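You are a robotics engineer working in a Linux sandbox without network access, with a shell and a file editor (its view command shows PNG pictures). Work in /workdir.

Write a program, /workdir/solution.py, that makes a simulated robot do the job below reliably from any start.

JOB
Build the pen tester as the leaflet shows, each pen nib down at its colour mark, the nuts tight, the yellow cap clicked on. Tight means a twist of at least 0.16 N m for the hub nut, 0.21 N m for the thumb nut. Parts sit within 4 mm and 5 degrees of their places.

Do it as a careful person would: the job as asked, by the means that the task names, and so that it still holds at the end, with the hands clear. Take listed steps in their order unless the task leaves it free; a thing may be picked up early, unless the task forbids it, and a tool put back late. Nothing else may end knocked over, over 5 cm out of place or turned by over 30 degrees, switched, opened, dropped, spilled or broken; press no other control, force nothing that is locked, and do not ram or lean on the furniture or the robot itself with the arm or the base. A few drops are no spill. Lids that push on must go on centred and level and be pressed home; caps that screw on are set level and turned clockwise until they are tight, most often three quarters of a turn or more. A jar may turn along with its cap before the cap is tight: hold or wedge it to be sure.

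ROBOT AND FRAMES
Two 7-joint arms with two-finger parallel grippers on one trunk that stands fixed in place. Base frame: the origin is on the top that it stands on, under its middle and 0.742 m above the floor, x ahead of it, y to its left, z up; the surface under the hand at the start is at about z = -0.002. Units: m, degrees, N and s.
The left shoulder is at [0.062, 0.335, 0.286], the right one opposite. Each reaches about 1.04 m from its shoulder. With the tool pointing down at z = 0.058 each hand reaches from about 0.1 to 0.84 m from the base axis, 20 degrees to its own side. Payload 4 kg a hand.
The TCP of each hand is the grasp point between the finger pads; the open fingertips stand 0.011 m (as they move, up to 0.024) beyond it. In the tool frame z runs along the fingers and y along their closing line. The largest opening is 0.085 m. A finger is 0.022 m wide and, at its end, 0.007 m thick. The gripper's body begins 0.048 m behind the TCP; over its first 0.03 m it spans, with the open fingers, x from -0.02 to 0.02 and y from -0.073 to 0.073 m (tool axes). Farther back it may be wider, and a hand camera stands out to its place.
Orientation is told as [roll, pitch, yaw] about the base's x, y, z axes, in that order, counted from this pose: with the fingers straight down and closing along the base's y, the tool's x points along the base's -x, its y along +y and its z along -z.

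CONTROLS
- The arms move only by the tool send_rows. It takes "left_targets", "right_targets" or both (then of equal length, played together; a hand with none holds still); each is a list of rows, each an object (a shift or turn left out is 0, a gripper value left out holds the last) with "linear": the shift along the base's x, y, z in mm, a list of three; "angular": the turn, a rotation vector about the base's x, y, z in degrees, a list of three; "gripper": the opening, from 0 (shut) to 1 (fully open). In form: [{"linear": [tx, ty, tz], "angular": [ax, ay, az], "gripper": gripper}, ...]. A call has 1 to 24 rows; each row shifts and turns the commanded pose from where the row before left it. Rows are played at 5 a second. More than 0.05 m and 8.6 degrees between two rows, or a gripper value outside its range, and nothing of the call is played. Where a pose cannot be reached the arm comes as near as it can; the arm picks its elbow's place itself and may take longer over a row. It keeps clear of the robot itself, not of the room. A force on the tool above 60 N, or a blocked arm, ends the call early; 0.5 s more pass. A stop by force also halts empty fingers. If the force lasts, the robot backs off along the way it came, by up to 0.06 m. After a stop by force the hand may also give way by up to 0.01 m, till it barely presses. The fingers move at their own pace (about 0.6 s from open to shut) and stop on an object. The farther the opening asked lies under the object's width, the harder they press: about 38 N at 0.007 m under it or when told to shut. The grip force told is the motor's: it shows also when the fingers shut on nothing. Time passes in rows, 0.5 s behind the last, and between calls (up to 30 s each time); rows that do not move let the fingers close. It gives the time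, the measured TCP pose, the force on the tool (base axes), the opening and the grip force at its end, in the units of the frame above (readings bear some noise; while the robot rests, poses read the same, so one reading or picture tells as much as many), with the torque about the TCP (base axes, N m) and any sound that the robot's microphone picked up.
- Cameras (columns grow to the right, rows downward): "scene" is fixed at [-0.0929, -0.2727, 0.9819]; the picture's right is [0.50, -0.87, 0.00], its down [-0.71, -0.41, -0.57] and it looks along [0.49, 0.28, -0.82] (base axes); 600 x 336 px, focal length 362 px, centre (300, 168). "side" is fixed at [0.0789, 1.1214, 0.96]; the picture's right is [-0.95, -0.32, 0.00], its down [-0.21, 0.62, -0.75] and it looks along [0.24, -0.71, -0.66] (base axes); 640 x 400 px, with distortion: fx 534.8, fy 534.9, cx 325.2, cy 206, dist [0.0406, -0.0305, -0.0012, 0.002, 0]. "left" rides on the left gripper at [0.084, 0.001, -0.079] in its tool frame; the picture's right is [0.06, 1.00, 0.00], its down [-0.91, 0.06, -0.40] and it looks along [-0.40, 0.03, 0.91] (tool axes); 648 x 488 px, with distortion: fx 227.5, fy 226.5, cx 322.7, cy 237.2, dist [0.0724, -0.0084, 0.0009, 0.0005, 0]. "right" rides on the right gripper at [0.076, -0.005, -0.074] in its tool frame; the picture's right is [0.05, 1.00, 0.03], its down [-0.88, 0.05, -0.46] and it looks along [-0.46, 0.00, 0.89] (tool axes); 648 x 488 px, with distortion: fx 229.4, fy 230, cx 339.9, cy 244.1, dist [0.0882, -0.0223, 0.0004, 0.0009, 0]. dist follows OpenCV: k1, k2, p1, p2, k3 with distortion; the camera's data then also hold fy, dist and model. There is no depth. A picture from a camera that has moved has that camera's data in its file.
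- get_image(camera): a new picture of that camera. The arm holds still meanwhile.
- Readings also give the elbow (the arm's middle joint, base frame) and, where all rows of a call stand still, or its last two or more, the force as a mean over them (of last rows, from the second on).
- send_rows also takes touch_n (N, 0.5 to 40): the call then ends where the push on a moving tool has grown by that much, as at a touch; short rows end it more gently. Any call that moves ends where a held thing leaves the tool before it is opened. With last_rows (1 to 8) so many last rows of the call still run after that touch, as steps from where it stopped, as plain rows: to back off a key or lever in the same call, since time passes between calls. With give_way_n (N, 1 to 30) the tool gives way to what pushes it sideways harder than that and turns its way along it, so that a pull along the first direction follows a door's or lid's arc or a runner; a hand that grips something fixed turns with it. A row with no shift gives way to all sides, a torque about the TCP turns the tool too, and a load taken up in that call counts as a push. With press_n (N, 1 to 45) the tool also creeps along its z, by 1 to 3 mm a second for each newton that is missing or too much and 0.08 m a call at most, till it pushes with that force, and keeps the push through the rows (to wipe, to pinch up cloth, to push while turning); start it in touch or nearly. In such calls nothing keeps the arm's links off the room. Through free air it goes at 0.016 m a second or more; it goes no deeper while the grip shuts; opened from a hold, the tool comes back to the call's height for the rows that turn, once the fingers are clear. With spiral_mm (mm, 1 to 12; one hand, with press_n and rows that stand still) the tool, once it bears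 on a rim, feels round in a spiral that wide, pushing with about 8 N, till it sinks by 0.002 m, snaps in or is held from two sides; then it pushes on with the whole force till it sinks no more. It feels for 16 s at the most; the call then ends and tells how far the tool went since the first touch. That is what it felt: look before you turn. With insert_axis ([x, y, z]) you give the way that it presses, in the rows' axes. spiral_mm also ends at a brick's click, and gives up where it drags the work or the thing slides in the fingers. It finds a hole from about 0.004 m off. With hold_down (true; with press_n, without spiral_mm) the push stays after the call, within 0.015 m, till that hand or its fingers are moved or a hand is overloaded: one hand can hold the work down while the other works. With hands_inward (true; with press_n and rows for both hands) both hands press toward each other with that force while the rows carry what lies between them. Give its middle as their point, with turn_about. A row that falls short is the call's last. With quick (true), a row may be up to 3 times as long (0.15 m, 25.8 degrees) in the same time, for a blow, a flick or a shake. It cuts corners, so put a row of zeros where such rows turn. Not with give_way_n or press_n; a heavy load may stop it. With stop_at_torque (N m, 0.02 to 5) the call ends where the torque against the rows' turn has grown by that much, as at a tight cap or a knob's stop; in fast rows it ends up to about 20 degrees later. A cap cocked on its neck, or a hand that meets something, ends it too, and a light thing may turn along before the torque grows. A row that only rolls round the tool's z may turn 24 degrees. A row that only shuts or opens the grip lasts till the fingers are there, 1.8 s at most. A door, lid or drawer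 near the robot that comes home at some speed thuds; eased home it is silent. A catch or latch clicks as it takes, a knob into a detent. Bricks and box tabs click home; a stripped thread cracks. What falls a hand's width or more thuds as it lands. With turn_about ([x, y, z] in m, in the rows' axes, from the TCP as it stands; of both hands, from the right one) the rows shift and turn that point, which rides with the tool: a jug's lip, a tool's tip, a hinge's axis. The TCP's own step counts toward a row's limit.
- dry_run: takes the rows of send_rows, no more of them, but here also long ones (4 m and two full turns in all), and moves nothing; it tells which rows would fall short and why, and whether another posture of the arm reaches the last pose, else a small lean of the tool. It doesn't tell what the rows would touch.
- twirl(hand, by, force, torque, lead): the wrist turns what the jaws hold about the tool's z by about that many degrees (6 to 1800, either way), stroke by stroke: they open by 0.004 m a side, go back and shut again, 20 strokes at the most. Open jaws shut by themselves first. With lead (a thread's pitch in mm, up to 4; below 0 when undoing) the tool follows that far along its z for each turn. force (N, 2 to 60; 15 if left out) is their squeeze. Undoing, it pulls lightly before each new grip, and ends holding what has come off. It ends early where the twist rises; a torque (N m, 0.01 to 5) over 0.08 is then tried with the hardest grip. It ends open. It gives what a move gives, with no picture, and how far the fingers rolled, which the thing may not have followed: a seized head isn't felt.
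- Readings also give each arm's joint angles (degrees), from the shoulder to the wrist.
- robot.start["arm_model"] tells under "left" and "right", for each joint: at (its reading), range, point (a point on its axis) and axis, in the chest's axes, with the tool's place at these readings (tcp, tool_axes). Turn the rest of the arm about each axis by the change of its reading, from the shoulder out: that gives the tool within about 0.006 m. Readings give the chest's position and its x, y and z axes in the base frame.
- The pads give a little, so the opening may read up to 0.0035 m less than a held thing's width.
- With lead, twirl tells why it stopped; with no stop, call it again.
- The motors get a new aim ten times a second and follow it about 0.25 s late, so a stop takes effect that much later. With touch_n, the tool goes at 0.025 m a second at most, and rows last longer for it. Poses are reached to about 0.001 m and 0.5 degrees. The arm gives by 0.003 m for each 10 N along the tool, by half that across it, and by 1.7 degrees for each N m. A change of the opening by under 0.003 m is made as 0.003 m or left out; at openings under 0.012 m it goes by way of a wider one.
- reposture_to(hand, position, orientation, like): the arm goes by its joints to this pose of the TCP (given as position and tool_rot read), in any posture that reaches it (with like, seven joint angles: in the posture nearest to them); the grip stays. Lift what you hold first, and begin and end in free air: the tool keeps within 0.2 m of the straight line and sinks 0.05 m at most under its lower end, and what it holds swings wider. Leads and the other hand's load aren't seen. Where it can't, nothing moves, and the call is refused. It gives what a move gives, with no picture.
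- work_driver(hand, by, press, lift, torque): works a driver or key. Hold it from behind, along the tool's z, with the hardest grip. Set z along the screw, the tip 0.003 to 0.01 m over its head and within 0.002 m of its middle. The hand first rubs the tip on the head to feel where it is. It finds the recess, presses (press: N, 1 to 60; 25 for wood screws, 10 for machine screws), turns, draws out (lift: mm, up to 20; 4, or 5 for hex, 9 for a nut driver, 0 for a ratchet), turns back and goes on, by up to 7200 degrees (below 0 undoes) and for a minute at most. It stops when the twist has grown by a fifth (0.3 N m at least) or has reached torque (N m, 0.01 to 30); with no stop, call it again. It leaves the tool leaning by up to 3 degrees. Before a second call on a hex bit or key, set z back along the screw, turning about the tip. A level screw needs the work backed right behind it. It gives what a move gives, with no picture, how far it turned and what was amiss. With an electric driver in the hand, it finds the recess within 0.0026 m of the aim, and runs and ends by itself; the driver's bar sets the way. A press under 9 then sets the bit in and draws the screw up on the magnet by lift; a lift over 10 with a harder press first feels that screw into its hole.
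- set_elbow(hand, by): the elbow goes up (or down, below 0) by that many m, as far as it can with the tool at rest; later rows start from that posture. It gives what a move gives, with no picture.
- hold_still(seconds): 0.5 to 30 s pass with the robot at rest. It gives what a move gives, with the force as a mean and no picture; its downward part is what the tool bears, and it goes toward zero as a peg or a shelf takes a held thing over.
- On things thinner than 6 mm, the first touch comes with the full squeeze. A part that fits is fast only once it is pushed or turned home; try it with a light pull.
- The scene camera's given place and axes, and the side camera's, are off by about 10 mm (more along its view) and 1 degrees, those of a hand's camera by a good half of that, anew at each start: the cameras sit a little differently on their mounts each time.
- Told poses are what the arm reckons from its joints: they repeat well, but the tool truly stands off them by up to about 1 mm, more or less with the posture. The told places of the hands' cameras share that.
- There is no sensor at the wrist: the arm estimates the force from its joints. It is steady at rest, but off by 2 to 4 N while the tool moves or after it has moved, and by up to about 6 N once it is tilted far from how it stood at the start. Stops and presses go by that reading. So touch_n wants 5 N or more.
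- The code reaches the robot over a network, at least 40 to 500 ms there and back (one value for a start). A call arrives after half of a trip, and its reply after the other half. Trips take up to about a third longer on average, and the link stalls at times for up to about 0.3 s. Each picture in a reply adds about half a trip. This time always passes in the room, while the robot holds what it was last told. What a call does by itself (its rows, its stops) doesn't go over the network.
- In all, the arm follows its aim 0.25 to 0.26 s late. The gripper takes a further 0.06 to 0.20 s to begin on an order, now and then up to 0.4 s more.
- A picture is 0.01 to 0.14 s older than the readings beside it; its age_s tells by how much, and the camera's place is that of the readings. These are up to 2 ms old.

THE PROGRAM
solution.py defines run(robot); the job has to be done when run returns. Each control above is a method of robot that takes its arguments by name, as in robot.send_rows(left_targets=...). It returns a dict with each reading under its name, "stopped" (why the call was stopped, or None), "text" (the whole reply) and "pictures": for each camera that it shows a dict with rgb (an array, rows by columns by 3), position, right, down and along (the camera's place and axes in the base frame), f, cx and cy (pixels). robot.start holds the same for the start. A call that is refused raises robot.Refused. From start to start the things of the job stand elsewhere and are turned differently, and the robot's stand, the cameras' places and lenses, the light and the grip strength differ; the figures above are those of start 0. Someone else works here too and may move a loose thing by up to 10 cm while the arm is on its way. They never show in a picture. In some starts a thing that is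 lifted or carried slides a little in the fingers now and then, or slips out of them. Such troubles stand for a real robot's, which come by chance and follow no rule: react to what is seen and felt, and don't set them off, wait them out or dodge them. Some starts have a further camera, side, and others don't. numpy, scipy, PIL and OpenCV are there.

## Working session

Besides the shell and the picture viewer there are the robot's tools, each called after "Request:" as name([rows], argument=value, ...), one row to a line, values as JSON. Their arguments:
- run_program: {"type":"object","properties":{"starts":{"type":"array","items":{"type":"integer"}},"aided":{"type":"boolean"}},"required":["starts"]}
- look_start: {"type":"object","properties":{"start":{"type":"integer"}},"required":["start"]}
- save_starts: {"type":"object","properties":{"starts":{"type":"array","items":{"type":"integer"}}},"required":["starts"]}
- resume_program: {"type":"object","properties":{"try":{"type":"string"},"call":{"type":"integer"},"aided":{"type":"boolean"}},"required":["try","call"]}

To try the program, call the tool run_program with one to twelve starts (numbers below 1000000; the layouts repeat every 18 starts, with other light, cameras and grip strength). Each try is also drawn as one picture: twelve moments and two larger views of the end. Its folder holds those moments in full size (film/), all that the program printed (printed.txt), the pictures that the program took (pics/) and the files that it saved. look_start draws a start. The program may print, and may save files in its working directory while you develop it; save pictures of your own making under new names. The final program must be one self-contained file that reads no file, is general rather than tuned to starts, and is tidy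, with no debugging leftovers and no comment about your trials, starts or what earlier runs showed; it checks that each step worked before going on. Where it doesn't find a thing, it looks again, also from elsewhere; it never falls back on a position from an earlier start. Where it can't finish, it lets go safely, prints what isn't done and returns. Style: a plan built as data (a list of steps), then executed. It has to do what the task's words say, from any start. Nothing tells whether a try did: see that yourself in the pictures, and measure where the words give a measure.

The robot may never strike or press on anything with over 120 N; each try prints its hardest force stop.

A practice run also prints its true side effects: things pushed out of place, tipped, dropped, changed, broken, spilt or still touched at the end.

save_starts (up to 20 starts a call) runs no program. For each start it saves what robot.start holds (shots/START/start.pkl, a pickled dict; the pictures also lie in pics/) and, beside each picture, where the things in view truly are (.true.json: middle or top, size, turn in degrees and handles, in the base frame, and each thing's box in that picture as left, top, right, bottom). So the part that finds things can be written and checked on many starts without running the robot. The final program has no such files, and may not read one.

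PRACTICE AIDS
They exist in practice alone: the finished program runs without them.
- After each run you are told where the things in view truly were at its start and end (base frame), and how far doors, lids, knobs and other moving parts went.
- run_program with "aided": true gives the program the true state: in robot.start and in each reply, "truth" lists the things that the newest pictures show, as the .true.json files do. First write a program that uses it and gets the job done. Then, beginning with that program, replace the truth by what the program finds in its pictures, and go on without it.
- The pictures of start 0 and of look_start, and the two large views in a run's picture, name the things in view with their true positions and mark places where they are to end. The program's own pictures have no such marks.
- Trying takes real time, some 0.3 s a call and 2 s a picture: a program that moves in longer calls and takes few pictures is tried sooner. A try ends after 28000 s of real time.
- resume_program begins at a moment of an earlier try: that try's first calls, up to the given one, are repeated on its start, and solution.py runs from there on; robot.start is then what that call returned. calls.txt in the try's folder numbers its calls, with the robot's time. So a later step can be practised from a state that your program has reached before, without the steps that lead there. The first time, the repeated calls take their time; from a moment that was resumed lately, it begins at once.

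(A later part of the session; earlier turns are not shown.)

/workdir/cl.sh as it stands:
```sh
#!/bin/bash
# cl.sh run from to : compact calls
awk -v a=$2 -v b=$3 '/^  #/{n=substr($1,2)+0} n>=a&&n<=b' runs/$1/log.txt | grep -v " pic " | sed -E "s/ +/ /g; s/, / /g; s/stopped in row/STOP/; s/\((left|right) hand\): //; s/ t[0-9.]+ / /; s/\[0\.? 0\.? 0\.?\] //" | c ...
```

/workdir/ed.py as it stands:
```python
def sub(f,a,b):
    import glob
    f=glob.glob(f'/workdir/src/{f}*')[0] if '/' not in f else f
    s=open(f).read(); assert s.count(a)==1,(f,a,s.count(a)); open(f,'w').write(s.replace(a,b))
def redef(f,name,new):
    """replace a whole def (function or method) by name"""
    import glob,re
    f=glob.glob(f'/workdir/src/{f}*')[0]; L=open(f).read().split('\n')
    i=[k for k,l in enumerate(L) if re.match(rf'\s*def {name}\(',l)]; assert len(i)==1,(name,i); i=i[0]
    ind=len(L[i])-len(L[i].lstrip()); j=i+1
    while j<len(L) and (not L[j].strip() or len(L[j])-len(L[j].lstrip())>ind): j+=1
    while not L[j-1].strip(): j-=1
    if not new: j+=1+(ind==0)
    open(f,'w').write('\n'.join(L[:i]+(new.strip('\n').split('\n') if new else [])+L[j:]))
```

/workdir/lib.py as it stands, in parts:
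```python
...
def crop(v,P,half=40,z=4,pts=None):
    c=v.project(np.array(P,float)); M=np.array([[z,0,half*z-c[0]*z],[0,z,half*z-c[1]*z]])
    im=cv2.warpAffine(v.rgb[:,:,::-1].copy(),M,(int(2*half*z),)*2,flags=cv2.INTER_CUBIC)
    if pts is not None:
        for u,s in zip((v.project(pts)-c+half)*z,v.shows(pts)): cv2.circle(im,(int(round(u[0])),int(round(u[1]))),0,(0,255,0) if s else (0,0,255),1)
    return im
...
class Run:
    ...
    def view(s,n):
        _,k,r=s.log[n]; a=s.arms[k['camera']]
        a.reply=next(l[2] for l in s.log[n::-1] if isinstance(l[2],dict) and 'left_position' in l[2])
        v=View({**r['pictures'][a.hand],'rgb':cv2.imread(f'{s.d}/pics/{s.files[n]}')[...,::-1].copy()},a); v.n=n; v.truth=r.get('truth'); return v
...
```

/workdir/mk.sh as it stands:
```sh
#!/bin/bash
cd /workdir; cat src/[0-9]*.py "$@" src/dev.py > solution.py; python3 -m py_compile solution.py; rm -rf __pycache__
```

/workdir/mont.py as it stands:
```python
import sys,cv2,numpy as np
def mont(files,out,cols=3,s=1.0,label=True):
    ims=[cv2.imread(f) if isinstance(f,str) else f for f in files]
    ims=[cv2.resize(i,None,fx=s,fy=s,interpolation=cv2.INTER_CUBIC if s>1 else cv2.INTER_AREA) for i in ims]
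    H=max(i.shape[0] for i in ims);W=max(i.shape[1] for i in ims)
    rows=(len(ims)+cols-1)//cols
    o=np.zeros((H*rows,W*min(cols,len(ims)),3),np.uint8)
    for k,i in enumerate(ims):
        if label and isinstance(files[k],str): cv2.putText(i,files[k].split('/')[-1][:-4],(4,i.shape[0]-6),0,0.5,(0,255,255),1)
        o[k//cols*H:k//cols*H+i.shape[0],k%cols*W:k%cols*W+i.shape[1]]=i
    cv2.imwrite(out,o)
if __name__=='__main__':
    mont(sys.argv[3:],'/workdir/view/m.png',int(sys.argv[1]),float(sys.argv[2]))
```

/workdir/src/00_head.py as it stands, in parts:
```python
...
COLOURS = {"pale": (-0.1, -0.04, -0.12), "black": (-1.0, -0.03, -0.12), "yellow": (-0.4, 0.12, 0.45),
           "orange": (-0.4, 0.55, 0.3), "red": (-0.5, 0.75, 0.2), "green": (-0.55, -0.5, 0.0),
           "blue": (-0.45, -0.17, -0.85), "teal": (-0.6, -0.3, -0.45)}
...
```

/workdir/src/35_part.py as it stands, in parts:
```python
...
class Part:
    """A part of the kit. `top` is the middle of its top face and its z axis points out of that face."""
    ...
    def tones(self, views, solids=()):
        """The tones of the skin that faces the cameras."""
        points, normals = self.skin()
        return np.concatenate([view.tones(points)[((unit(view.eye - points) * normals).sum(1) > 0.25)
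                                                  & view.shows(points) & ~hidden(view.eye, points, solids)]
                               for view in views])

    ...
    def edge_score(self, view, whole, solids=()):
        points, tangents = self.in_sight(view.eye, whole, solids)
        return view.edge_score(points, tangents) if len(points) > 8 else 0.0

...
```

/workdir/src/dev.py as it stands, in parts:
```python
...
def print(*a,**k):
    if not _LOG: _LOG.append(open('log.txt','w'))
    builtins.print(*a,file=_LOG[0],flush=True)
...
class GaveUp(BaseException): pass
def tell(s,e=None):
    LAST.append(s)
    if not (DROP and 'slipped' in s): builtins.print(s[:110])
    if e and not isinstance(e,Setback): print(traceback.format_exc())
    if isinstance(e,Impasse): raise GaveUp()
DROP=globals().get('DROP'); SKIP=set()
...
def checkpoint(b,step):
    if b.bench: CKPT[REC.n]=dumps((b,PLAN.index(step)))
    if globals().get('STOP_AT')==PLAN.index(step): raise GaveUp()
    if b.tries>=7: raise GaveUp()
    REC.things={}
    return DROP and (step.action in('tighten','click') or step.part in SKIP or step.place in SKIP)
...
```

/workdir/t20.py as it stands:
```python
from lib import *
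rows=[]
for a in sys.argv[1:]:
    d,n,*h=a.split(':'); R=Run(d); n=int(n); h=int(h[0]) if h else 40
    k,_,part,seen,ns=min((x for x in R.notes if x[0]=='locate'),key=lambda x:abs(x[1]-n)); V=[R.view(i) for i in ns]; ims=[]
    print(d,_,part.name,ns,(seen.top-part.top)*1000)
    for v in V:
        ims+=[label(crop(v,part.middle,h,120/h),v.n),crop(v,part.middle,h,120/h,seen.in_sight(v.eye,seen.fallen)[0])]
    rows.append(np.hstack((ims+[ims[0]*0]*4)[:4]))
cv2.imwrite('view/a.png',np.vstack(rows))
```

View /workdir/view/a.png

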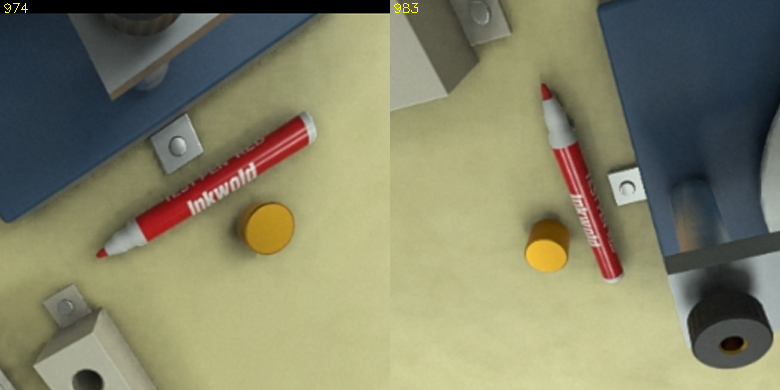

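```bash
cd /workdir && python3 - <<'E'
from ed import *
sub('/workdir/src/dev.py',"    if isinstance(e,Impasse): raise GaveUp()","    if DROP and isinstance(e,Impasse): raise GaveUp()")
sub('/workdir/src/dev.py',"    if b.tries>=7: raise GaveUp()","    if DROP and b.tries>=7: raise GaveUp()")
E
./mk.sh && wc -l solution.py && df -h . | tail -1
```

```text
2145 solution.py
/dev/vda        252G  6.9G   75G   9% /
```

Request:
run_program(starts=[72,75,77,78,84,87,89,73,74,76,79,82], aided=true)

```text
start 72: the program ran to its end; ended at 1654 s after 748 calls; force stops 0; side effects: none; picture: runs/020_start72/film.png
truly, at the start (base frame, m): drive wheel middle [0.336, -0.368, 0.011], turned -31.0 degrees; thrust bearing middle [0.119, 0.151, 0.004], turned -176.0 degrees; test plate middle [0.376, 0.463, 0.01], turned -101.0 degrees; pillar middle [0.505, 0.193, 0.034], turned -71.0 degrees; pillar middle [0.4, -0.375, 0.034], turned -108.0 degrees; pen bridge middle [0.183, -0.106, 0.004], turned 77.0 degrees; guide bush middle [0.341, -0.142, 0.014], turned -175.0 degrees; test pen middle [0.552, 0.435, 0.069], turned -104.0 degrees; pen weight middle [0.432, -0.29, 0.01], turned 49.0 degrees; guide bush middle [0.283, -0.193, 0.014], turned 103.0 degrees; test pen middle [0.539, 0.384, 0.069], turned -104.0 degrees; pen weight middle [0.272, -0.12, 0.01], turned 172.0 degrees; guide bush middle [0.691, 0.347, 0.014], turned 107.0 degrees; test pen middle [0.561, 0.487, 0.069], turned -104.0 degrees; pen weight middle [0.538, 0.219, 0.01], turned -175.0 degrees; shaft cap middle [0.216, 0.178, 0.006], turned -28.0 degrees
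truly, at the end (base frame, m): drive wheel middle [0.277, 0.089, 0.044], turned 46.0 degrees; thrust bearing middle [0.362, 0.153, 0.037], turned 155.0 degrees; test plate middle [0.362, 0.153, 0.055], turned -116.0 degrees; pillar middle [0.39, 0.268, 0.068], turned -70.0 degrees; pillar middle [0.332, 0.036, 0.068], turned -2.0 degrees; pen bridge middle [0.361, 0.153, 0.109], turned -104.0 degrees; guide bush middle [0.348, 0.098, 0.108], turned -145.0 degrees; test pen middle [0.379, 0.226, 0.115], turned -118.0 degrees; pen weight middle [0.381, 0.228, 0.179], turned 35.0 degrees; guide bush middle [0.37, 0.19, 0.108], turned 133.0 degrees; test pen middle [0.37, 0.19, 0.115], turned -163.0 degrees; pen weight middle [0.368, 0.191, 0.179], turned -128.0 degrees; guide bush middle [0.379, 0.226, 0.108], turned 122.0 degrees; test pen middle [0.348, 0.099, 0.115], turned 145.0 degrees; pen weight middle [0.348, 0.1, 0.179], turned 171.0 degrees; shaft cap middle [0.277, 0.089, 0.065], turned -41.0 degrees
#173 fit cap at the shaft: the cap is the other way round
BUILT
real 2082 cpu 162

start 75: the program ran to its end; ended at 1552 s after 715 calls; force stops 0; side effects: none; picture: runs/020_start75/film.png
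truly, at the start (base frame, m): drive wheel middle [0.324, 0.025, 0.01], turned -153.0 degrees; thrust bearing middle [0.39, -0.021, 0.003], turned -128.0 degrees; test plate middle [0.229, 0.521, 0.009], turned 43.0 degrees; pillar middle [0.448, 0.015, 0.037], turned 69.0 degrees; pillar middle [0.288, 0.063, 0.037], turned 157.0 degrees; pen bridge middle [0.168, 0.008, 0.003], turned -94.0 degrees; guide bush middle [0.497, 0.674, 0.015], turned -78.0 degrees; test pen middle [0.458, 0.57, 0.076], turned -92.0 degrees; pen weight middle [0.163, 0.213, 0.009], turned 79.0 degrees; guide bush middle [0.306, 0.804, 0.015], turned -106.0 degrees; test pen middle [0.455, 0.511, 0.076], turned -92.0 degrees; pen weight middle [-0.002, 0.104, 0.009], turned 150.0 degrees; guide bush middle [0.306, -0.228, 0.015], turned 48.0 degrees; test pen middle [0.46, 0.629, 0.076], turned -92.0 degrees; pen weight middle [0.055, 0.6, 0.009], turned 101.0 degrees; shaft cap middle [0.476, 0.191, 0.005], turned 130.0 degrees
truly, at the end (base frame, m): drive wheel middle [0.248, 0.166, 0.048], turned -95.0 degrees; thrust bearing middle [0.328, 0.256, 0.041], turned -89.0 degrees; test plate middle [0.327, 0.256, 0.06], turned -4.0 degrees; pillar middle [0.321, 0.121, 0.075], turned 52.0 degrees; pillar middle [0.333, 0.39, 0.075], turned 169.0 degrees; pen bridge middle [0.328, 0.256, 0.121], turned -93.0 degrees; guide bush middle [0.325, 0.192, 0.12], turned -159.0 degrees; test pen middle [0.332, 0.34, 0.128], turned -126.0 degrees; pen weight middle [0.327, 0.19, 0.199], turned 47.0 degrees; guide bush middle [0.331, 0.34, 0.12], turned -169.0 degrees; test pen middle [0.329, 0.298, 0.128], turned -96.0 degrees; pen weight middle [0.329, 0.298, 0.199], turned 12.0 degrees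; guide bush middle [0.33, 0.299, 0.12], turned 151.0 degrees; test pen middle [0.325, 0.192, 0.127], turned -94.0 degrees; pen weight middle [0.333, 0.341, 0.199], turned -52.0 degrees; shaft cap middle [0.248, 0.166, 0.072], turned 118.0 degrees
#109 fit bearing at the spindle: the bearing slipped out of the fingers
BUILT
real 1930 cpu 134

start 77: the program ran to its end; ended at 1671 s after 734 calls; force stops 0; side effects: none; picture: runs/020_start77/film.png
truly, at the start (base frame, m): drive wheel middle [0.045, -0.098, 0.013], turned 20.0 degrees; thrust bearing middle [0.362, -0.127, 0.006], turned 1.0 degrees; test plate middle [0.244, 0.419, 0.012], turned -53.0 degrees; pillar middle [0.465, -0.176, 0.038], turned 146.0 degrees; pillar middle [0.412, -0.333, 0.038], turned -152.0 degrees; pen bridge middle [0.197, -0.263, 0.006], turned -85.0 degrees; guide bush middle [-0.001, 0.459, 0.017], turned -16.0 degrees; test pen middle [0.393, 0.415, 0.076], turned -85.0 degrees; pen weight middle [0.222, 0.554, 0.012], turned 88.0 degrees; guide bush middle [0.448, 0.029, 0.017], turned 100.0 degrees; test pen middle [0.398, 0.358, 0.076], turned -85.0 degrees; pen weight middle [0.327, -0.235, 0.012], turned 117.0 degrees; guide bush middle [0.153, 0.146, 0.017], turned -125.0 degrees; test pen middle [0.388, 0.472, 0.076], turned -85.0 degrees; pen weight middle [0.128, 0.217, 0.012], turned -48.0 degrees; shaft cap middle [0.267, -0.217, 0.008], turned -99.0 degrees
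truly, at the end (base frame, m): drive wheel middle [0.243, -0.008, 0.049], turned 86.0 degrees; thrust bearing middle [0.308, 0.088, 0.042], turned -24.0 degrees; test plate middle [0.307, 0.088, 0.061], turned -122.0 degrees; pillar middle [0.295, 0.217, 0.075], turned -179.0 degrees; pillar middle [0.319, -0.041, 0.075], turned -118.0 degrees; pen bridge middle [0.307, 0.087, 0.12], turned -85.0 degrees; guide bush middle [0.3, 0.168, 0.119], turned -11.0 degrees; test pen middle [0.299, 0.168, 0.126], turned -170.0 degrees; pen weight middle [0.299, 0.169, 0.195], turned 4.0 degrees; guide bush middle [0.312, 0.027, 0.119], turned 75.0 degrees; test pen middle [0.302, 0.128, 0.126], turned -124.0 degrees; pen weight middle [0.302, 0.127, 0.195], turned 138.0 degrees; guide bush middle [0.303, 0.128, 0.119], turned -153.0 degrees; test pen middle [0.312, 0.027, 0.126], turned 132.0 degrees; pen weight middle [0.312, 0.029, 0.195], turned -73.0 degrees; shaft cap middle [0.243, -0.007, 0.072], turned -93.0 degrees
BUILT
real 2022 cpu 129

start 78: the program ran to its end; ended at 383 s after 185 calls; force stops 0; side effects: none; picture: runs/020_start78/film.png
truly, at the start (base frame, m): drive wheel middle [0.541, -0.032, 0.008], turned -72.0 degrees; thrust bearing middle [0.453, -0.158, 0.001], turned -9.0 degrees; test plate middle [0.07, 0.523, 0.007], turned 6.0 degrees; pillar middle [0.359, -0.099, 0.032], turned 14.0 degrees; pillar middle [0.409, -0.247, 0.032], turned 112.0 degrees; pen bridge middle [0.156, 0.01, 0.001], turned -108.0 degrees; guide bush middle [0.277, 0.057, 0.012], turned 48.0 degrees; test pen middle [0.502, 0.587, 0.066], turned -95.0 degrees; pen weight middle [0.37, 0.739, 0.007], turned 127.0 degrees; guide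 bush middle [0.295, 0.669, 0.012], turned 115.0 degrees; test pen middle [0.497, 0.534, 0.066], turned -95.0 degrees; pen weight middle [0.454, 0.103, 0.007], turned 115.0 degrees; guide bush middle [0.224, 0.386, 0.012], turned -180.0 degrees; test pen middle [0.507, 0.639, 0.066], turned -95.0 degrees; pen weight middle [0.363, -0.206, 0.007], turned -94.0 degrees; shaft cap middle [0.265, 0.422, 0.003], turned 93.0 degrees
truly, at the end (base frame, m): drive wheel middle [0.283, 0.204, 0.042], turned -68.0 degrees; thrust bearing middle [0.357, 0.28, 0.035], turned -3.0 degrees; test plate middle [0.357, 0.28, 0.052], turned -73.0 degrees; pillar middle [0.359, -0.099, 0.032], turned 14.0 degrees; pillar middle [0.409, -0.247, 0.032], turned 112.0 degrees; pen bridge middle [0.156, 0.01, 0.001], turned -108.0 degrees; guide bush middle [0.277, 0.057, 0.012], turned 48.0 degrees; test pen middle [0.502, 0.587, 0.066], turned -95.0 degrees; pen weight middle [0.37, 0.739, 0.007], turned 127.0 degrees; guide bush middle [0.295, 0.669, 0.012], turned 115.0 degrees; test pen middle [0.497, 0.534, 0.066], turned -95.0 degrees; pen weight middle [0.454, 0.103, 0.007], turned 115.0 degrees; guide bush middle [0.224, 0.386, 0.012], turned -180.0 degrees; test pen middle [0.507, 0.639, 0.066], turned -95.0 degrees; pen weight middle [0.363, -0.206, 0.007], turned -94.0 degrees; shaft cap middle [0.265, 0.422, 0.003], turned 93.0 degrees
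#136 fit wheel at the shaft: the wheel is no longer where it was
#182 fit cap at the shaft: no hand can get at the cap
#182 fit cap at the shaft: no hand can get at the cap
real 1031 cpu 168

start 84: the program ran to its end; ended at 1687 s after 721 calls; force stops 0; side effects: none; picture: runs/020_start84/film.png
truly, at the start (base frame, m): drive wheel middle [0.352, 0.566, 0.011], turned 179.0 degrees; thrust bearing middle [0.501, -0.13, 0.004], turned 2.0 degrees; test plate middle [0.268, 0.289, 0.01], turned 115.0 degrees; pillar middle [0.398, -0.288, 0.034], turned -111.0 degrees; pillar middle [0.501, -0.4, 0.034], turned -3.0 degrees; pen bridge middle [0.152, -0.01, 0.004], turned 96.0 degrees; guide bush middle [0.415, -0.144, 0.014], turned 3.0 degrees; test pen middle [0.398, 0.379, 0.068], turned -80.0 degrees; pen weight middle [0.156, -0.243, 0.01], turned -99.0 degrees; guide bush middle [0.472, 0.482, 0.014], turned 141.0 degrees; test pen middle [0.407, 0.328, 0.068], turned -80.0 degrees; pen weight middle [0.385, -0.393, 0.01], turned -42.0 degrees; guide bush middle [0.033, -0.249, 0.014], turned -158.0 degrees; test pen middle [0.389, 0.43, 0.068], turned -80.0 degrees; pen weight middle [0.19, 0.419, 0.01], turned 65.0 degrees; shaft cap middle [0.189, -0.317, 0.006], turned -47.0 degrees
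truly, at the end (base frame, m): drive wheel middle [0.288, -0.046, 0.044], turned 115.0 degrees; thrust bearing middle [0.339, 0.046, 0.037], turned 12.0 degrees; test plate middle [0.34, 0.045, 0.054], turned 109.0 degrees; pillar middle [0.319, 0.162, 0.067], turned -73.0 degrees; pillar middle [0.36, -0.071, 0.067], turned 7.0 degrees; pen bridge middle [0.34, 0.046, 0.108], turned -80.0 degrees; guide bush middle [0.349, -0.009, 0.107], turned 25.0 degrees; test pen middle [0.328, 0.119, 0.113], turned -85.0 degrees; pen weight middle [0.35, -0.008, 0.177], turned -60.0 degrees; guide bush middle [0.328, 0.119, 0.107], turned 78.0 degrees; test pen middle [0.334, 0.084, 0.113], turned -145.0 degrees; pen weight middle [0.329, 0.119, 0.177], turned -31.0 degrees; guide bush middle [0.333, 0.083, 0.107], turned -13.0 degrees; test pen middle [0.35, -0.009, 0.113], turned 154.0 degrees; pen weight middle [0.334, 0.084, 0.177], turned 75.0 degrees; shaft cap middle [0.289, -0.046, 0.064], turned -67.0 degrees
BUILT
real 2193 cpu 176

start 87: the program ran to its end; ended at 655 s after 255 calls; force stops 0; side effects: none; picture: runs/020_start87/film.png
truly, at the start (base frame, m): drive wheel middle [0.186, -0.061, 0.009], turned 85.0 degrees; thrust bearing middle [0.268, -0.446, 0.002], turned 77.0 degrees; test plate middle [0.231, 0.153, 0.008], turned -76.0 degrees; pillar middle [0.401, -0.337, 0.031], turned -42.0 degrees; pillar middle [0.3, -0.392, 0.031], turned 109.0 degrees; pen bridge middle [0.04, -0.528, 0.002], turned -136.0 degrees; guide bush middle [0.409, -0.435, 0.012], turned -115.0 degrees; test pen middle [0.452, 0.085, 0.065], turned -98.0 degrees; pen weight middle [0.385, 0.251, 0.008], turned -154.0 degrees; guide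 bush middle [0.155, -0.515, 0.012], turned -127.0 degrees; test pen middle [0.445, 0.034, 0.065], turned -98.0 degrees; pen weight middle [0.408, -0.259, 0.008], turned 41.0 degrees; guide bush middle [0.332, 0.272, 0.012], turned 4.0 degrees; test pen middle [0.46, 0.135, 0.065], turned -98.0 degrees; pen weight middle [0.327, -0.747, 0.008], turned -163.0 degrees; shaft cap middle [0.139, -0.307, 0.004], turned 49.0 degrees
truly, at the end (base frame, m): drive wheel middle [0.215, -0.284, 0.041], turned 47.0 degrees; thrust bearing middle [0.291, -0.215, 0.035], turned 174.0 degrees; test plate middle [0.292, -0.214, 0.051], turned -159.0 degrees; pillar middle [0.401, -0.337, 0.031], turned -42.0 degrees; pillar middle [0.3, -0.392, 0.031], turned 109.0 degrees; pen bridge middle [0.04, -0.528, 0.002], turned -136.0 degrees; guide bush middle [0.409, -0.435, 0.012], turned -115.0 degrees; test pen middle [0.452, 0.085, 0.065], turned -98.0 degrees; pen weight middle [0.385, 0.251, 0.008], turned -154.0 degrees; guide bush middle [0.155, -0.515, 0.012], turned -127.0 degrees; test pen middle [0.445, 0.034, 0.065], turned -98.0 degrees; pen weight middle [0.408, -0.259, 0.008], turned 41.0 degrees; guide bush middle [0.332, 0.272, 0.012], turned 4.0 degrees; test pen middle [0.46, 0.135, 0.065], turned -98.0 degrees; pen weight middle [0.327, -0.747, 0.008], turned -163.0 degrees; shaft cap middle [0.119, -0.327, 0.005], turned -35.0 degrees
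#202 fit cap at the shaft: the fingers did not get hold of the cap
#218 fit cap at the shaft: the fingers did not get hold of the cap
#249 fit cap at the shaft: no hand can get at the cap
#249 fit cap at the shaft: no hand can get at the cap
real 1083 cpu 144

start 89: the program ran to its end; ended at 2189 s after 822 calls; force stops 0; side effects: none; picture: runs/020_start89/film.png
truly, at the start (base frame, m): drive wheel middle [0.523, -0.32, 0.005], turned 169.0 degrees; thrust bearing middle [0.555, -0.75, -0.003], turned -165.0 degrees; test plate middle [0.261, 0.138, 0.004], turned -162.0 degrees; pillar middle [0.535, -0.579, 0.031], turned 167.0 degrees; pillar middle [0.369, -0.806, 0.031], turned -45.0 degrees; pen bridge middle [0.19, -0.681, -0.003], turned -124.0 degrees; guide bush middle [0.202, -0.158, 0.009], turned 91.0 degrees; test pen middle [0.417, 0.082, 0.069], turned -78.0 degrees; pen weight middle [0.128, 0.012, 0.004], turned -71.0 degrees; guide bush middle [0.175, -0.32, 0.009], turned 64.0 degrees; test pen middle [0.43, 0.025, 0.069], turned -78.0 degrees; pen weight middle [0.416, -0.666, 0.004], turned 20.0 degrees; guide bush middle [0.496, -0.157, 0.009], turned -153.0 degrees; test pen middle [0.404, 0.139, 0.069], turned -78.0 degrees; pen weight middle [0.156, -0.406, 0.004], turned -61.0 degrees; shaft cap middle [0.207, -0.239, -0.001], turned -95.0 degrees
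truly, at the end (base frame, m): drive wheel middle [0.319, -0.36, 0.042], turned -178.0 degrees; thrust bearing middle [0.372, -0.255, 0.035], turned -167.0 degrees; test plate middle [0.372, -0.254, 0.054], turned 133.0 degrees; pillar middle [0.535, -0.579, 0.031], turned 167.0 degrees; pillar middle [0.369, -0.806, 0.031], turned -45.0 degrees; pen bridge middle [0.19, -0.681, -0.003], turned -124.0 degrees; guide bush middle [0.202, -0.158, 0.009], turned 91.0 degrees; test pen middle [0.417, 0.082, 0.069], turned -78.0 degrees; pen weight middle [0.128, 0.012, 0.004], turned -71.0 degrees; guide bush middle [0.175, -0.32, 0.009], turned 64.0 degrees; test pen middle [0.43, 0.025, 0.069], turned -78.0 degrees; pen weight middle [0.416, -0.666, 0.004], turned 20.0 degrees; guide bush middle [0.496, -0.157, 0.009], turned -153.0 degrees; test pen middle [0.404, 0.139, 0.069], turned -78.0 degrees; pen weight middle [0.156, -0.406, 0.004], turned -61.0 degrees; shaft cap middle [0.319, -0.36, 0.065], turned -133.0 degrees
#224 fit hub nut at the spindle: the hub nut is no longer where it was
#264 fit hub nut at the spindle: the hub nut is no longer where it was
#403 fit hub nut at the spindle: the hub nut is no longer where it was
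#623 fit hub nut at the spindle: the hub nut was not found
#821 fit hub nut at the spindle: the hub nut was not found
real 2104 cpu 360

start 73: the program ran to its end; ended at 1530 s after 745 calls; force stops 0; side effects: none; picture: runs/020_start73/film.png
truly, at the start (base frame, m): drive wheel middle [0.363, 0.503, 0.01], turned -149.0 degrees; thrust bearing middle [0.307, 0.066, 0.003], turned -165.0 degrees; test plate middle [0.222, 0.506, 0.009], turned 26.0 degrees; pillar middle [0.238, -0.166, 0.034], turned -133.0 degrees; pillar middle [0.595, -0.049, 0.034], turned -169.0 degrees; pen bridge middle [0.125, 0.096, 0.003], turned -96.0 degrees; guide bush middle [0.194, 0.711, 0.014], turned 60.0 degrees; test pen middle [0.418, 0.582, 0.07], turned -88.0 degrees; pen weight middle [0.182, 0.289, 0.009], turned 97.0 degrees; guide bush middle [0.601, -0.116, 0.014], turned -75.0 degrees; test pen middle [0.419, 0.528, 0.07], turned -88.0 degrees; pen weight middle [0.249, 0.051, 0.009], turned -81.0 degrees; guide bush middle [0.466, -0.236, 0.014], turned 149.0 degrees; test pen middle [0.416, 0.636, 0.07], turned -88.0 degrees; pen weight middle [0.388, -0.073, 0.009], turned -83.0 degrees; shaft cap middle [0.119, -0.129, 0.005], turned 93.0 degrees
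truly, at the end (base frame, m): drive wheel middle [0.244, 0.174, 0.045], turned -13.0 degrees; thrust bearing middle [0.311, 0.261, 0.038], turned -134.0 degrees; test plate middle [0.311, 0.261, 0.055], turned -49.0 degrees; pillar middle [0.314, 0.138, 0.069], turned -132.0 degrees; pillar middle [0.308, 0.384, 0.069], turned -122.0 degrees; pen bridge middle [0.311, 0.261, 0.112], turned -88.0 degrees; guide bush middle [0.311, 0.301, 0.111], turned -43.0 degrees; test pen middle [0.309, 0.339, 0.117], turned -102.0 degrees; pen weight middle [0.31, 0.203, 0.183], turned 71.0 degrees; guide bush middle [0.312, 0.203, 0.111], turned -12.0 degrees; test pen middle [0.311, 0.301, 0.117], turned -102.0 degrees; pen weight middle [0.311, 0.302, 0.183], turned -81.0 degrees; guide bush middle [0.309, 0.338, 0.111], turned -134.0 degrees; test pen middle [0.312, 0.203, 0.117], turned -133.0 degrees; pen weight middle [0.309, 0.34, 0.183], turned -65.0 degrees; shaft cap middle [0.244, 0.174, 0.066], turned 154.0 degrees
#150 fit plate at the spindle: the plate is no longer where it was
#457 fit thumb nut at the right stud: the thumb nut slipped out of the fingers
BUILT
real 1579 cpu 100

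start 74: the program ran to its end; ended at 2004 s after 846 calls; force stops 0; side effects: none; picture: runs/020_start74/film.png
truly, at the start (base frame, m): drive wheel middle [0.461, 0.003, 0.012], turned -7.0 degrees; thrust bearing middle [0.427, -0.138, 0.005], turned 96.0 degrees; test plate middle [0.111, 0.517, 0.011], turned -120.0 degrees; pillar middle [0.34, 0.105, 0.038], turned -3.0 degrees; pillar middle [0.44, 0.154, 0.038], turned -34.0 degrees; pen bridge middle [0.206, 0.005, 0.005], turned -98.0 degrees; guide bush middle [0.322, -0.083, 0.016], turned -111.0 degrees; test pen middle [0.468, 0.623, 0.078], turned -94.0 degrees; pen weight middle [0.178, 0.236, 0.011], turned 39.0 degrees; guide bush middle [0.572, 0.632, 0.016], turned -80.0 degrees; test pen middle [0.467, 0.563, 0.078], turned -94.0 degrees; pen weight middle [0.323, 0.554, 0.011], turned -17.0 degrees; guide bush middle [0.454, 0.842, 0.016], turned 123.0 degrees; test pen middle [0.472, 0.682, 0.078], turned -94.0 degrees; pen weight middle [0.103, -0.037, 0.011], turned 28.0 degrees; shaft cap middle [0.335, 0.044, 0.007], turned -107.0 degrees
truly, at the end (base frame, m): drive wheel middle [0.248, 0.226, 0.05], turned 3.0 degrees; thrust bearing middle [0.33, 0.312, 0.042], turned -164.0 degrees; test plate middle [0.33, 0.312, 0.062], turned 176.0 degrees; pillar middle [0.32, 0.178, 0.076], turned 8.0 degrees; pillar middle [0.341, 0.447, 0.076], turned 6.0 degrees; pen bridge middle [0.331, 0.312, 0.123], turned -95.0 degrees; guide bush middle [0.334, 0.356, 0.122], turned -9.0 degrees; test pen middle [0.337, 0.396, 0.129], turned -147.0 degrees; pen weight middle [0.326, 0.251, 0.201], turned 4.0 degrees; guide bush middle [0.326, 0.249, 0.122],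 turned -95.0 degrees; test pen middle [0.335, 0.356, 0.129], turned -144.0 degrees; pen weight middle [0.336, 0.356, 0.201], turned -81.0 degrees; guide bush middle [0.337, 0.396, 0.122], turned 58.0 degrees; test pen middle [0.326, 0.249, 0.129], turned -157.0 degrees; pen weight middle [0.335, 0.396, 0.201], turned 114.0 degrees; shaft cap middle [0.248, 0.226, 0.073], turned -82.0 degrees
BUILT
real 2339 cpu 156

start 76: the program ran to its end; ended at 1924 s after 754 calls; force stops 0; side effects: none; picture: runs/020_start76/film.png
truly, at the start (base frame, m): drive wheel middle [0.552, 0.447, 0.009], turned 89.0 degrees; thrust bearing middle [0.558, -0.219, 0.002], turned 138.0 degrees; test plate middle [0.113, 0.174, 0.008], turned -74.0 degrees; pillar middle [0.484, -0.093, 0.033], turned 80.0 degrees; pillar middle [0.527, -0.497, 0.033], turned -168.0 degrees; pen bridge middle [0.317, -0.334, 0.002], turned -81.0 degrees; guide bush middle [0.482, -0.397, 0.013], turned 162.0 degrees; test pen middle [0.405, 0.321, 0.069], turned -79.0 degrees; pen weight middle [0.176, -0.235, 0.008], turned -138.0 degrees; guide bush middle [0.136, 0.378, 0.013], turned 45.0 degrees; test pen middle [0.415, 0.268, 0.069], turned -79.0 degrees; pen weight middle [0.659, -0.364, 0.008], turned 146.0 degrees; guide bush middle [0.543, -0.321, 0.013], turned -55.0 degrees; test pen middle [0.394, 0.373, 0.069], turned -79.0 degrees; pen weight middle [0.243, 0.27, 0.008], turned 95.0 degrees; shaft cap middle [0.45, -0.242, 0.004], turned 157.0 degrees
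truly, at the end (base frame, m): drive wheel middle [0.304, -0.11, 0.043], turned 11.0 degrees; thrust bearing middle [0.354, -0.014, 0.037], turned 177.0 degrees; test plate middle [0.354, -0.014, 0.054], turned -108.0 degrees; pillar middle [0.331, 0.105, 0.067], turned 92.0 degrees; pillar middle [0.378, -0.134, 0.067], turned -156.0 degrees; pen bridge middle [0.354, -0.015, 0.11], turned -79.0 degrees; guide bush middle [0.346, 0.023, 0.109], turned -156.0 degrees; test pen middle [0.339, 0.061, 0.115], turned -144.0 degrees; pen weight middle [0.364, -0.072, 0.181], turned -98.0 degrees; guide bush middle [0.339, 0.06, 0.109], turned -18.0 degrees; test pen middle [0.346, 0.024, 0.115], turned -111.0 degrees; pen weight middle [0.339, 0.063, 0.18], turned -158.0 degrees; guide bush middle [0.365, -0.071, 0.109], turned 15.0 degrees; test pen middle [0.365, -0.072, 0.115], turned 173.0 degrees; pen weight middle [0.347, 0.025, 0.181], turned 105.0 degrees; shaft cap middle [0.304, -0.11, 0.065], turned -177.0 degrees
#658 fit red pen at the red mark: the red pen is no longer where it was
BUILT
real 2193 cpu 142

start 79: the program did not end by itself; ended at 202 s after 98 calls; force stops 0; side effects: none; picture: runs/020_start79/film.png
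truly, at the start (base frame, m): drive wheel middle [0.468, 0.088, 0.013], turned 165.0 degrees; thrust bearing middle [0.206, -0.445, 0.005], turned -178.0 degrees; test plate middle [0.26, 0.309, 0.012], turned 93.0 degrees; pillar middle [0.516, -0.18, 0.038], turned 33.0 degrees; pillar middle [0.426, -0.202, 0.038], turned -30.0 degrees; pen bridge middle [0.095, -0.205, 0.005], turned -12.0 degrees; guide bush middle [0.461, 0.161, 0.017], turned 136.0 degrees; test pen middle [0.447, 0.354, 0.076], turned -92.0 degrees; pen weight middle [0.581, 0.382, 0.012], turned -114.0 degrees; guide bush middle [0.08, 0.509, 0.017], turned -129.0 degrees; test pen middle [0.445, 0.296, 0.076], turned -92.0 degrees; pen weight middle [0.464, -0.099, 0.012], turned 49.0 degrees; guide bush middle [0.105, 0.017, 0.017], turned -124.0 degrees; test pen middle [0.449, 0.411, 0.076], turned -92.0 degrees; pen weight middle [0.426, -0.454, 0.012], turned 159.0 degrees; shaft cap middle [0.402, -0.303, 0.007], turned 154.0 degrees
truly, at the end (base frame, m): drive wheel middle [0.468, 0.088, 0.013], turned 165.0 degrees; thrust bearing middle [0.206, -0.445, 0.005], turned -178.0 degrees; test plate middle [0.26, 0.309, 0.012], turned 93.0 degrees; pillar middle [0.516, -0.18, 0.038], turned 33.0 degrees; pillar middle [0.426, -0.202, 0.038], turned -30.0 degrees; pen bridge middle [0.095, -0.205, 0.005], turned -12.0 degrees; guide bush middle [0.461, 0.161, 0.017], turned 136.0 degrees; test pen middle [0.447, 0.354, 0.076], turned -92.0 degrees; pen weight middle [0.581, 0.382, 0.012], turned -114.0 degrees; guide bush middle [0.08, 0.509, 0.017], turned -129.0 degrees; test pen middle [0.445, 0.296, 0.076], turned -92.0 degrees; pen weight middle [0.464, -0.099, 0.012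], turned 49.0 degrees; guide bush middle [0.105, 0.017, 0.017], turned -124.0 degrees; test pen middle [0.449, 0.411, 0.076], turned -92.0 degrees; pen weight middle [0.426, -0.454, 0.012], turned 159.0 degrees; shaft cap middle [0.402, -0.303, 0.007], turned 154.0 degrees

start 82: the program ran to its end; ended at 1695 s after 799 calls; force stops 0; side effects: none; picture: runs/020_start82/film.png
truly, at the start (base frame, m): drive wheel middle [0.184, 0.382, 0.009], turned 140.0 degrees; thrust bearing middle [0.439, -0.316, 0.002], turned 172.0 degrees; test plate middle [0.241, 0.208, 0.008], turned 117.0 degrees; pillar middle [0.398, -0.374, 0.032], turned -135.0 degrees; pillar middle [0.399, -0.281, 0.032], turned 113.0 degrees; pen bridge middle [0.134, -0.537, 0.002], turned 105.0 degrees; guide bush middle [0.259, -0.34, 0.013], turned 168.0 degrees; test pen middle [0.447, 0.225, 0.066], turned -91.0 degrees; pen weight middle [0.332, -0.444, 0.008], turned -113.0 degrees; guide bush middle [0.188, 0.004, 0.013], turned -176.0 degrees; test pen middle [0.446, 0.173, 0.066], turned -91.0 degrees; pen weight middle [0.613, 0.271, 0.008], turned -101.0 degrees; guide bush middle [0.315, 0.352, 0.013], turned -95.0 degrees; test pen middle [0.448, 0.279, 0.066], turned -91.0 degrees; pen weight middle [0.468, -0.009, 0.008], turned -117.0 degrees; shaft cap middle [0.335, -0.364, 0.004], turned -125.0 degrees
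truly, at the end (base frame, m): drive wheel middle [0.259, -0.17, 0.042], turned -176.0 degrees; thrust bearing middle [0.326, -0.091, 0.035], turned -159.0 degrees; test plate middle [0.325, -0.091, 0.052], turned 56.0 degrees; pillar middle [0.323, -0.209, 0.065], turned -91.0 degrees; pillar middle [0.328, 0.026, 0.065], turned 172.0 degrees; pen bridge middle [0.326, -0.091, 0.105], turned -91.0 degrees; guide bush middle [0.326, -0.053, 0.104], turned 136.0 degrees; test pen middle [0.327, -0.018, 0.111], turned -93.0 degrees; pen weight middle [0.326, -0.052, 0.173], turned -100.0 degrees; guide bush middle [0.325, -0.146, 0.104], turned 153.0 degrees; test pen middle [0.326, -0.053, 0.111], turned -152.0 degrees; pen weight middle [0.326, -0.018, 0.173], turned -162.0 degrees; guide bush middle [0.327, -0.018, 0.104], turned 174.0 degrees; test pen middle [0.325, -0.146, 0.111], turned 162.0 degrees; pen weight middle [0.325, -0.147, 0.173], turned -133.0 degrees; shaft cap middle [0.258, -0.17, 0.062], turned -111.0 degrees
BUILT
real 1891 cpu 94
```

```bash
cd /workdir; ls runs/020_start79; cat runs/020_start79/printed.txt | tail -5; tail -4 runs/020_start79/log.txt | cut -c1-200; tail -2 runs/020_start79/calls.txt | cut -c1-200; grep -c pic runs/020_start79/log.txt; free -g | head -2; echo; ./cl.sh 020_start87 190 250 230 | grep -E "MOVE|locate|touch|cand|: the|: no|total|\] ->.* g[1-9]|^ ?#[0-9]+ [lr] 1 " | sed -E 's/ q\[[^]]*\]//' | cut -c1-170 | head -40
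```

```text
calls.txt
film
film.png
log.txt
pics
printed.txt
solution.py
  #97 t199.0 l 5 [0 0 0]  {'press_n': 6} -> [0.3216, -0.0135, 0.0595] [0.1, 0.0, -120.0] F[-0.6, 1.0, 4.9] M-0.08 w0.0 g27.7 q[40, 38, -18, 108, 19, 37, -130] 
  #98 t202.1 l 8 [  0.5  -0.3 182.6]   -> [0.3226, -0.014, 0.2392] [0.1, 0.1, -120.0] F[0.6, -0.1, -0.4] M-0.27 w0.0 g27.8 q[35, 22, -24, 94, 10, 66, -122] 
   base quality 0.65222210120101
   base [0.3236 0.0384 0.0353] -91.6269284210405 1.0443275912645027 -0.0012859677463049335 [array([-0.0038,  0.0098,  0.0006,  0.0047,  0.0073, -0.0023]), array([ 0.0033, -0.0003,  0.0079,  0.0025, -0
97 199.0 s send_rows
98 202.1 s send_rows
34
               total        used        free      shared  buff/cache   available
Mem:               3           0           3           0           0           3

 locate cap [-0.1 -0.1 -0. ] 0.51
 locate cap [ 0.2 -0. -0. ] 0.53
 #199 l 9 [-13.2 -3.5 -37.6] {'touch_n': 10} -> [0.1513 -0.3044 0.0279] [-0.1 -20.5 -165.0] F[-2.0 0.9 1.5] M-0.01 w0.0304 g0.1 
 #200 l 1 [0.0] -> [0.1518 -0.3049 0.0281] [-0.1 -20.2 -165.0] F[-2.7 1.7 3.0] M0.05 w0.0 g24.4 
 #201 l 1 [26.7] -> [0.1522 -0.3045 0.0278] [-0.2 -20.2 -164.9] F[-2.7 1.6 3.0] M0.04 w0.0269 g0.0 
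fit cap at the shaft: the fingers did not get hold of the cap
 cand cap 0.43 [ 0.1254 -0.3174 0.004 ] 0 True True
 cand cap 0.3 [ 0.1267 -0.3166 0.004 ] 0 False False
 move total 87.6
 MOVE left [ 0.1375 -0.3104 0.028 -150. -25. ] 0 [ 0.222 -0.272 0.0875 -113.3383 -25. ] 0
 locate cap [ 0.6 0.2 -0. ] 0.33
 locate cap [ 0.1 0.2 -0. ] 0.32
 #215 l 8 [-14.6 -8.4 -36.3] {'touch_n': 10} -> [0.1373 -0.3098 0.0278] [0.0 -25.1 -150.2] F[-2.7 1.1 0.0] M0.03 w0.0312 g0.1 
 #216 l 1 [0.0] -> [0.1405 -0.3104 0.0306] [0.2 -25.2 -150.2] F[0.8 4.2 5.4] M-0.02 w0.0 g23.2 
 #217 l 1 [26.7] -> [0.1404 -0.3104 0.0303] [0.0 -25.1 -150.2] F[-1.3 2.1 0.6] M0.08 w0.0269 g0.1 
fit cap at the shaft: the fingers did not get hold of the cap
 cand cap 0.27 [ 0.1184 -0.3288 0.005 ] 90 True True
 #234 l 1 [85.0] -> [0.1178 -0.1716 0.1665] [-0.1 29.8 89.9] F[-0.8 1.6 -0.6] M0.02 w0.085 g0.1 
 #236 l 1 [ 0. 0. -28.8] [85.0] -> [0.1189 -0.1712 0.1368] [-0.1 29.9 90.0] F[-2.7 3.1 -1.9] M0.09 w0.085 g0.1 
 #242 l 1 [ 0. 0. 27.6] [85.0] -> [0.1189 -0.1713 0.1347] [-0.1 30.1 90.0] F[-4.1 1.6 -0.4] M0.21 w0.085 g0.1 
 #244 l 1 [85.0] -> [0.1183 -0.1717 0.1344] [-0.1 26.2 96.6] F[-2.2 -0.5 1.0] M0.18 w0.085 g0.0 
 move total inf
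fit cap at the shaft: no hand can get at the cap
 move total inf
fit cap at the shaft: no hand can get at the cap
```

```bash
cd /workdir && grep -E "hub nut" runs/020_start89/log.txt | cut -c1-110 | head -30; grep -E "cand cap|base " runs/020_start78/log.txt | cut -c1-120
```

```text
   cand hub nut 0.38 [ 0.4836 -0.4583 -0.0019] 0 True True
===== Step(action='fit', part='hub nut', place='spindle') try 0 call 222
   locate hub nut [-0.2 -0.2  0. ] 0.04
fit hub nut at the spindle: the hub nut is no longer where it was
===== Step(action='fit', part='hub nut', place='spindle') try 1 call 224
   cand hub nut 0.6 [ 0.4834 -0.4585 -0.0019] 0 True True
   locate hub nut [-0.1  0.2  0. ] 0.03
fit hub nut at the spindle: the hub nut is no longer where it was
===== Step(action='fit', part='hub nut', place='spindle') try 2 call 264
   DOUBT hub nut
   DOUBT hub nut
   cand hub nut 0.25 [ 0.4837 -0.4581 -0.002 ] 0 True True
   DOUBT hub nut
   cand hub nut 0.51 [ 0.484  -0.4589 -0.0019] 0 True True
   locate hub nut [-0.7  0.3  0. ] 0.03
fit hub nut at the spindle: the hub nut is no longer where it was
===== Step(action='fit', part='hub nut', place='spindle') try 3 call 403
   cand hub nut 0.26 [ 0.4831 -0.4586 -0.0018] 0 True True
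   DOUBT hub nut
fit hub nut at the spindle: the hub nut was not found
===== Step(action='fit', part='hub nut', place='spindle') try 4 call 623
   DOUBT hub nut
fit hub nut at the spindle: the hub nut was not found
Not done: fit hub nut at the spindle; tighten hub nut at the spindle; fit pillar at the left stud; fit pillar 
   base quality 0.46712071935557786
   base quality 0.45870737256950506
   base [0.3571 0.279  0.0291] -95.1072087862043 0.9582104485612145 -0.004471866233198604 [array([ 0.0006, -0.0002, -0.0
   cand cap 0.45 [0.2653 0.4212 0.0032] 0 True True
   cand cap 0.26 [0.2641 0.4214 0.0032] 0 False False
```

```bash
cd /workdir && python3 t20.py 020_start89:224:60 020_start87:198:110 020_start72:173:50 && python3 - <<'E'
from lib import *
R=Run('020_start89')
for k,n,part,seen,ns in R.notes:
    if k=='locate' and part.kind=='hub nut':
        V=[R.view(i) for i in ns]; t=seen.tones(V); print(n,V[0].hand,np.median(t,0),V[0].table_tone,seen.edge_score(V[0],False))
E
```

```text
020_start89 224 hub nut [224] [-0.1524 -0.1773  0.    ]
020_start87 198 cap [198] [ 0.2473 -0.0261 -0.    ]
020_start72 173 cap [173] [0.5819 0.7549 0.    ]Traceback (most recent call last):
  File "/workdir/t20.py", line 10, in <module>
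    cv2.imwrite('view/a.png',np.vstack(rows))
                             ~~~~~~~~~^^^^^^
    return _nx.concatenate(arrs, 0, dtype=dtype, casting=casting)
           ~~~~~~~~~~~~~~~^^^^^^^^^^^^^^^^^^^^^^^^^^^^^^^^^^^^^^^
ValueError: all the input array dimensions except for the concatenation axis must match exactly, but along dimension 1, the array at index 0 has size 960 and the array at index 1 has size 956
```

View /workdir/view/a.png

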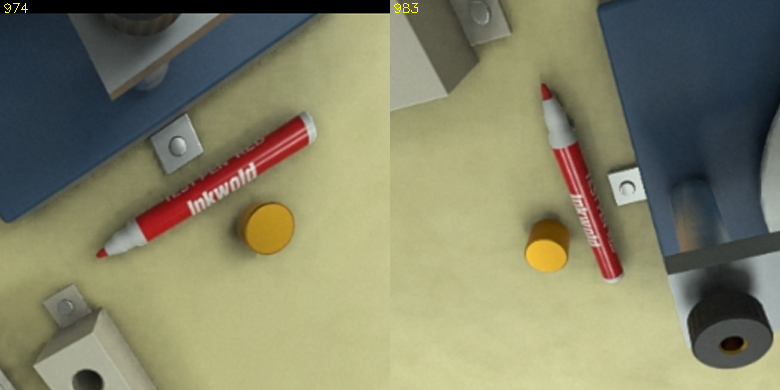

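```bash
cd /workdir && sed -i 's/(int(2\*half\*z),)/(round(2*half*z),)/' lib.py && python3 t20.py 020_start89:224:60 020_start87:198:150 020_start72:173:50 && python3 - <<'E'
from lib import *
R=Run('020_start89')
for k,n,part,seen,ns in R.notes:
    if k=='locate' and part.kind=='hub nut':
        V=[R.view(i) for i in ns]; t=seen.tones(V); print(n,V[0].hand,np.median(t,0),V[0].table_tone,seen.edge_score(V[0],False))
E
```

```text
020_start89 224 hub nut [224] [-0.1524 -0.1773  0.    ]
020_start87 198 cap [198] [ 0.2473 -0.0261 -0.    ]
020_start72 173 cap [173] [0.5819 0.7549 0.    ]
224 right [-0.6193  0.7512  0.524 ] [ 4.9455 -0.0553  0.2529] 0.6133432388305664
264 right [-0.651   0.7582  0.5424] [ 4.9455 -0.0553  0.2529] 0.5654412746429444
403 right [-0.6012  0.7509  0.5322] [ 4.9455 -0.0553  0.2529] 0.5828871726989746
```

View /workdir/view/a.png

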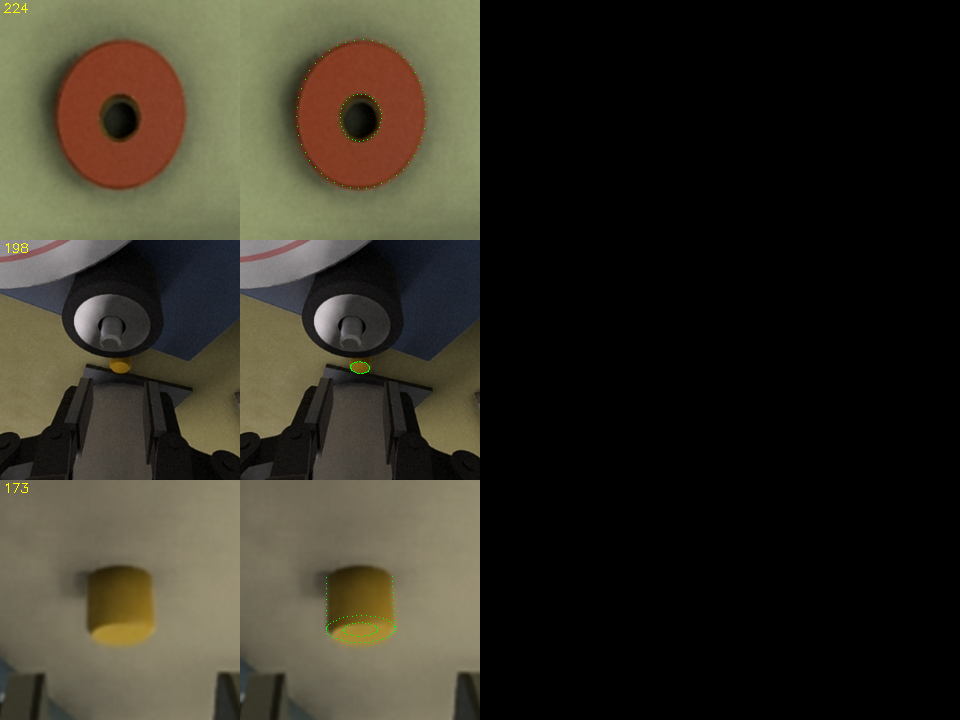

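```bash
cd /workdir && cat > t24.py <<'E'
from lib import *
import collections
D=collections.defaultdict(list)
for d in sorted(os.listdir('runs')):
    if d[:3] not in('015','016','017','018','019','020') or not os.path.exists(f'runs/{d}/notes.pkl'): continue
    try: R=Run(d)
    except Exception as e: continue
    done=set()
    for k,n,part,seen,ns in R.notes:
        if k=='locate' and part.kind not in('hole','stud','shaft'):
            h=R.log[ns[0]][1]['camera']
            if (part.name,h) in done: continue
            v=R.view(ns[0]); seen=Part(seen.name,seen.scale,seen.top,seen.axes)
            if seen.edge_score(v,False)>0.35:
                t=seen.tones([v])
                if len(t)>5: D[seen.colour].append((d,part.name,np.median(t,0),v.table_tone.copy())); done.add((part.name,h))
pickle.dump(dict(D),open('cache/tones.pkl','wb'))
for c,L in D.items():
    a=np.array([x[2] for x in L]); print(c,len(a),COLOURS[c],np.percentile(a,[0,5,50,95,100],axis=0).T.round(2).tolist())
E
python3 t24.py
```

```text
pale 236 (-0.1, -0.04, -0.12) [[-0.53, -0.28, 0.15, 0.52, 0.72], [-0.2, -0.14, -0.08, -0.02, 0.02], [-0.46, -0.38, -0.25, -0.13, -0.08]]
black 99 (-1.0, -0.03, -0.12) [[-2.24, -1.8, -1.15, -0.69, -0.5], [-0.37, -0.13, -0.06, 0.02, 0.05], [-0.62, -0.39, -0.23, -0.09, -0.01]]
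yellow 123 (-0.4, 0.12, 0.45) [[-1.02, -0.89, -0.41, -0.04, 0.47], [-0.13, 0.08, 0.16, 0.25, 0.28], [0.23, 0.57, 0.86, 1.25, 1.54]]
orange 55 (-0.4, 0.55, 0.3) [[-0.83, -0.74, -0.57, -0.25, -0.06], [0.37, 0.47, 0.59, 0.72, 0.75], [0.13, 0.29, 0.56, 0.86, 1.25]]
green 39 (-0.55, -0.5, 0.0) [[-1.23, -0.87, -0.63, -0.36, -0.31], [-0.98, -0.79, -0.47, -0.25, -0.21], [-0.27, -0.23, 0.02, 0.14, 0.21]]
blue 41 (-0.45, -0.17, -0.85) [[-0.83, -0.79, -0.57, -0.35, -0.34], [-0.29, -0.28, -0.15, -0.04, -0.0], [-1.16, -1.05, -0.86, -0.67, -0.59]]
red 36 (-0.5, 0.75, 0.2) [[-0.87, -0.81, -0.65, -0.35, -0.06], [0.23, 0.52, 0.76, 1.01, 1.05], [-0.05, 0.13, 0.34, 0.52, 0.81]]
```

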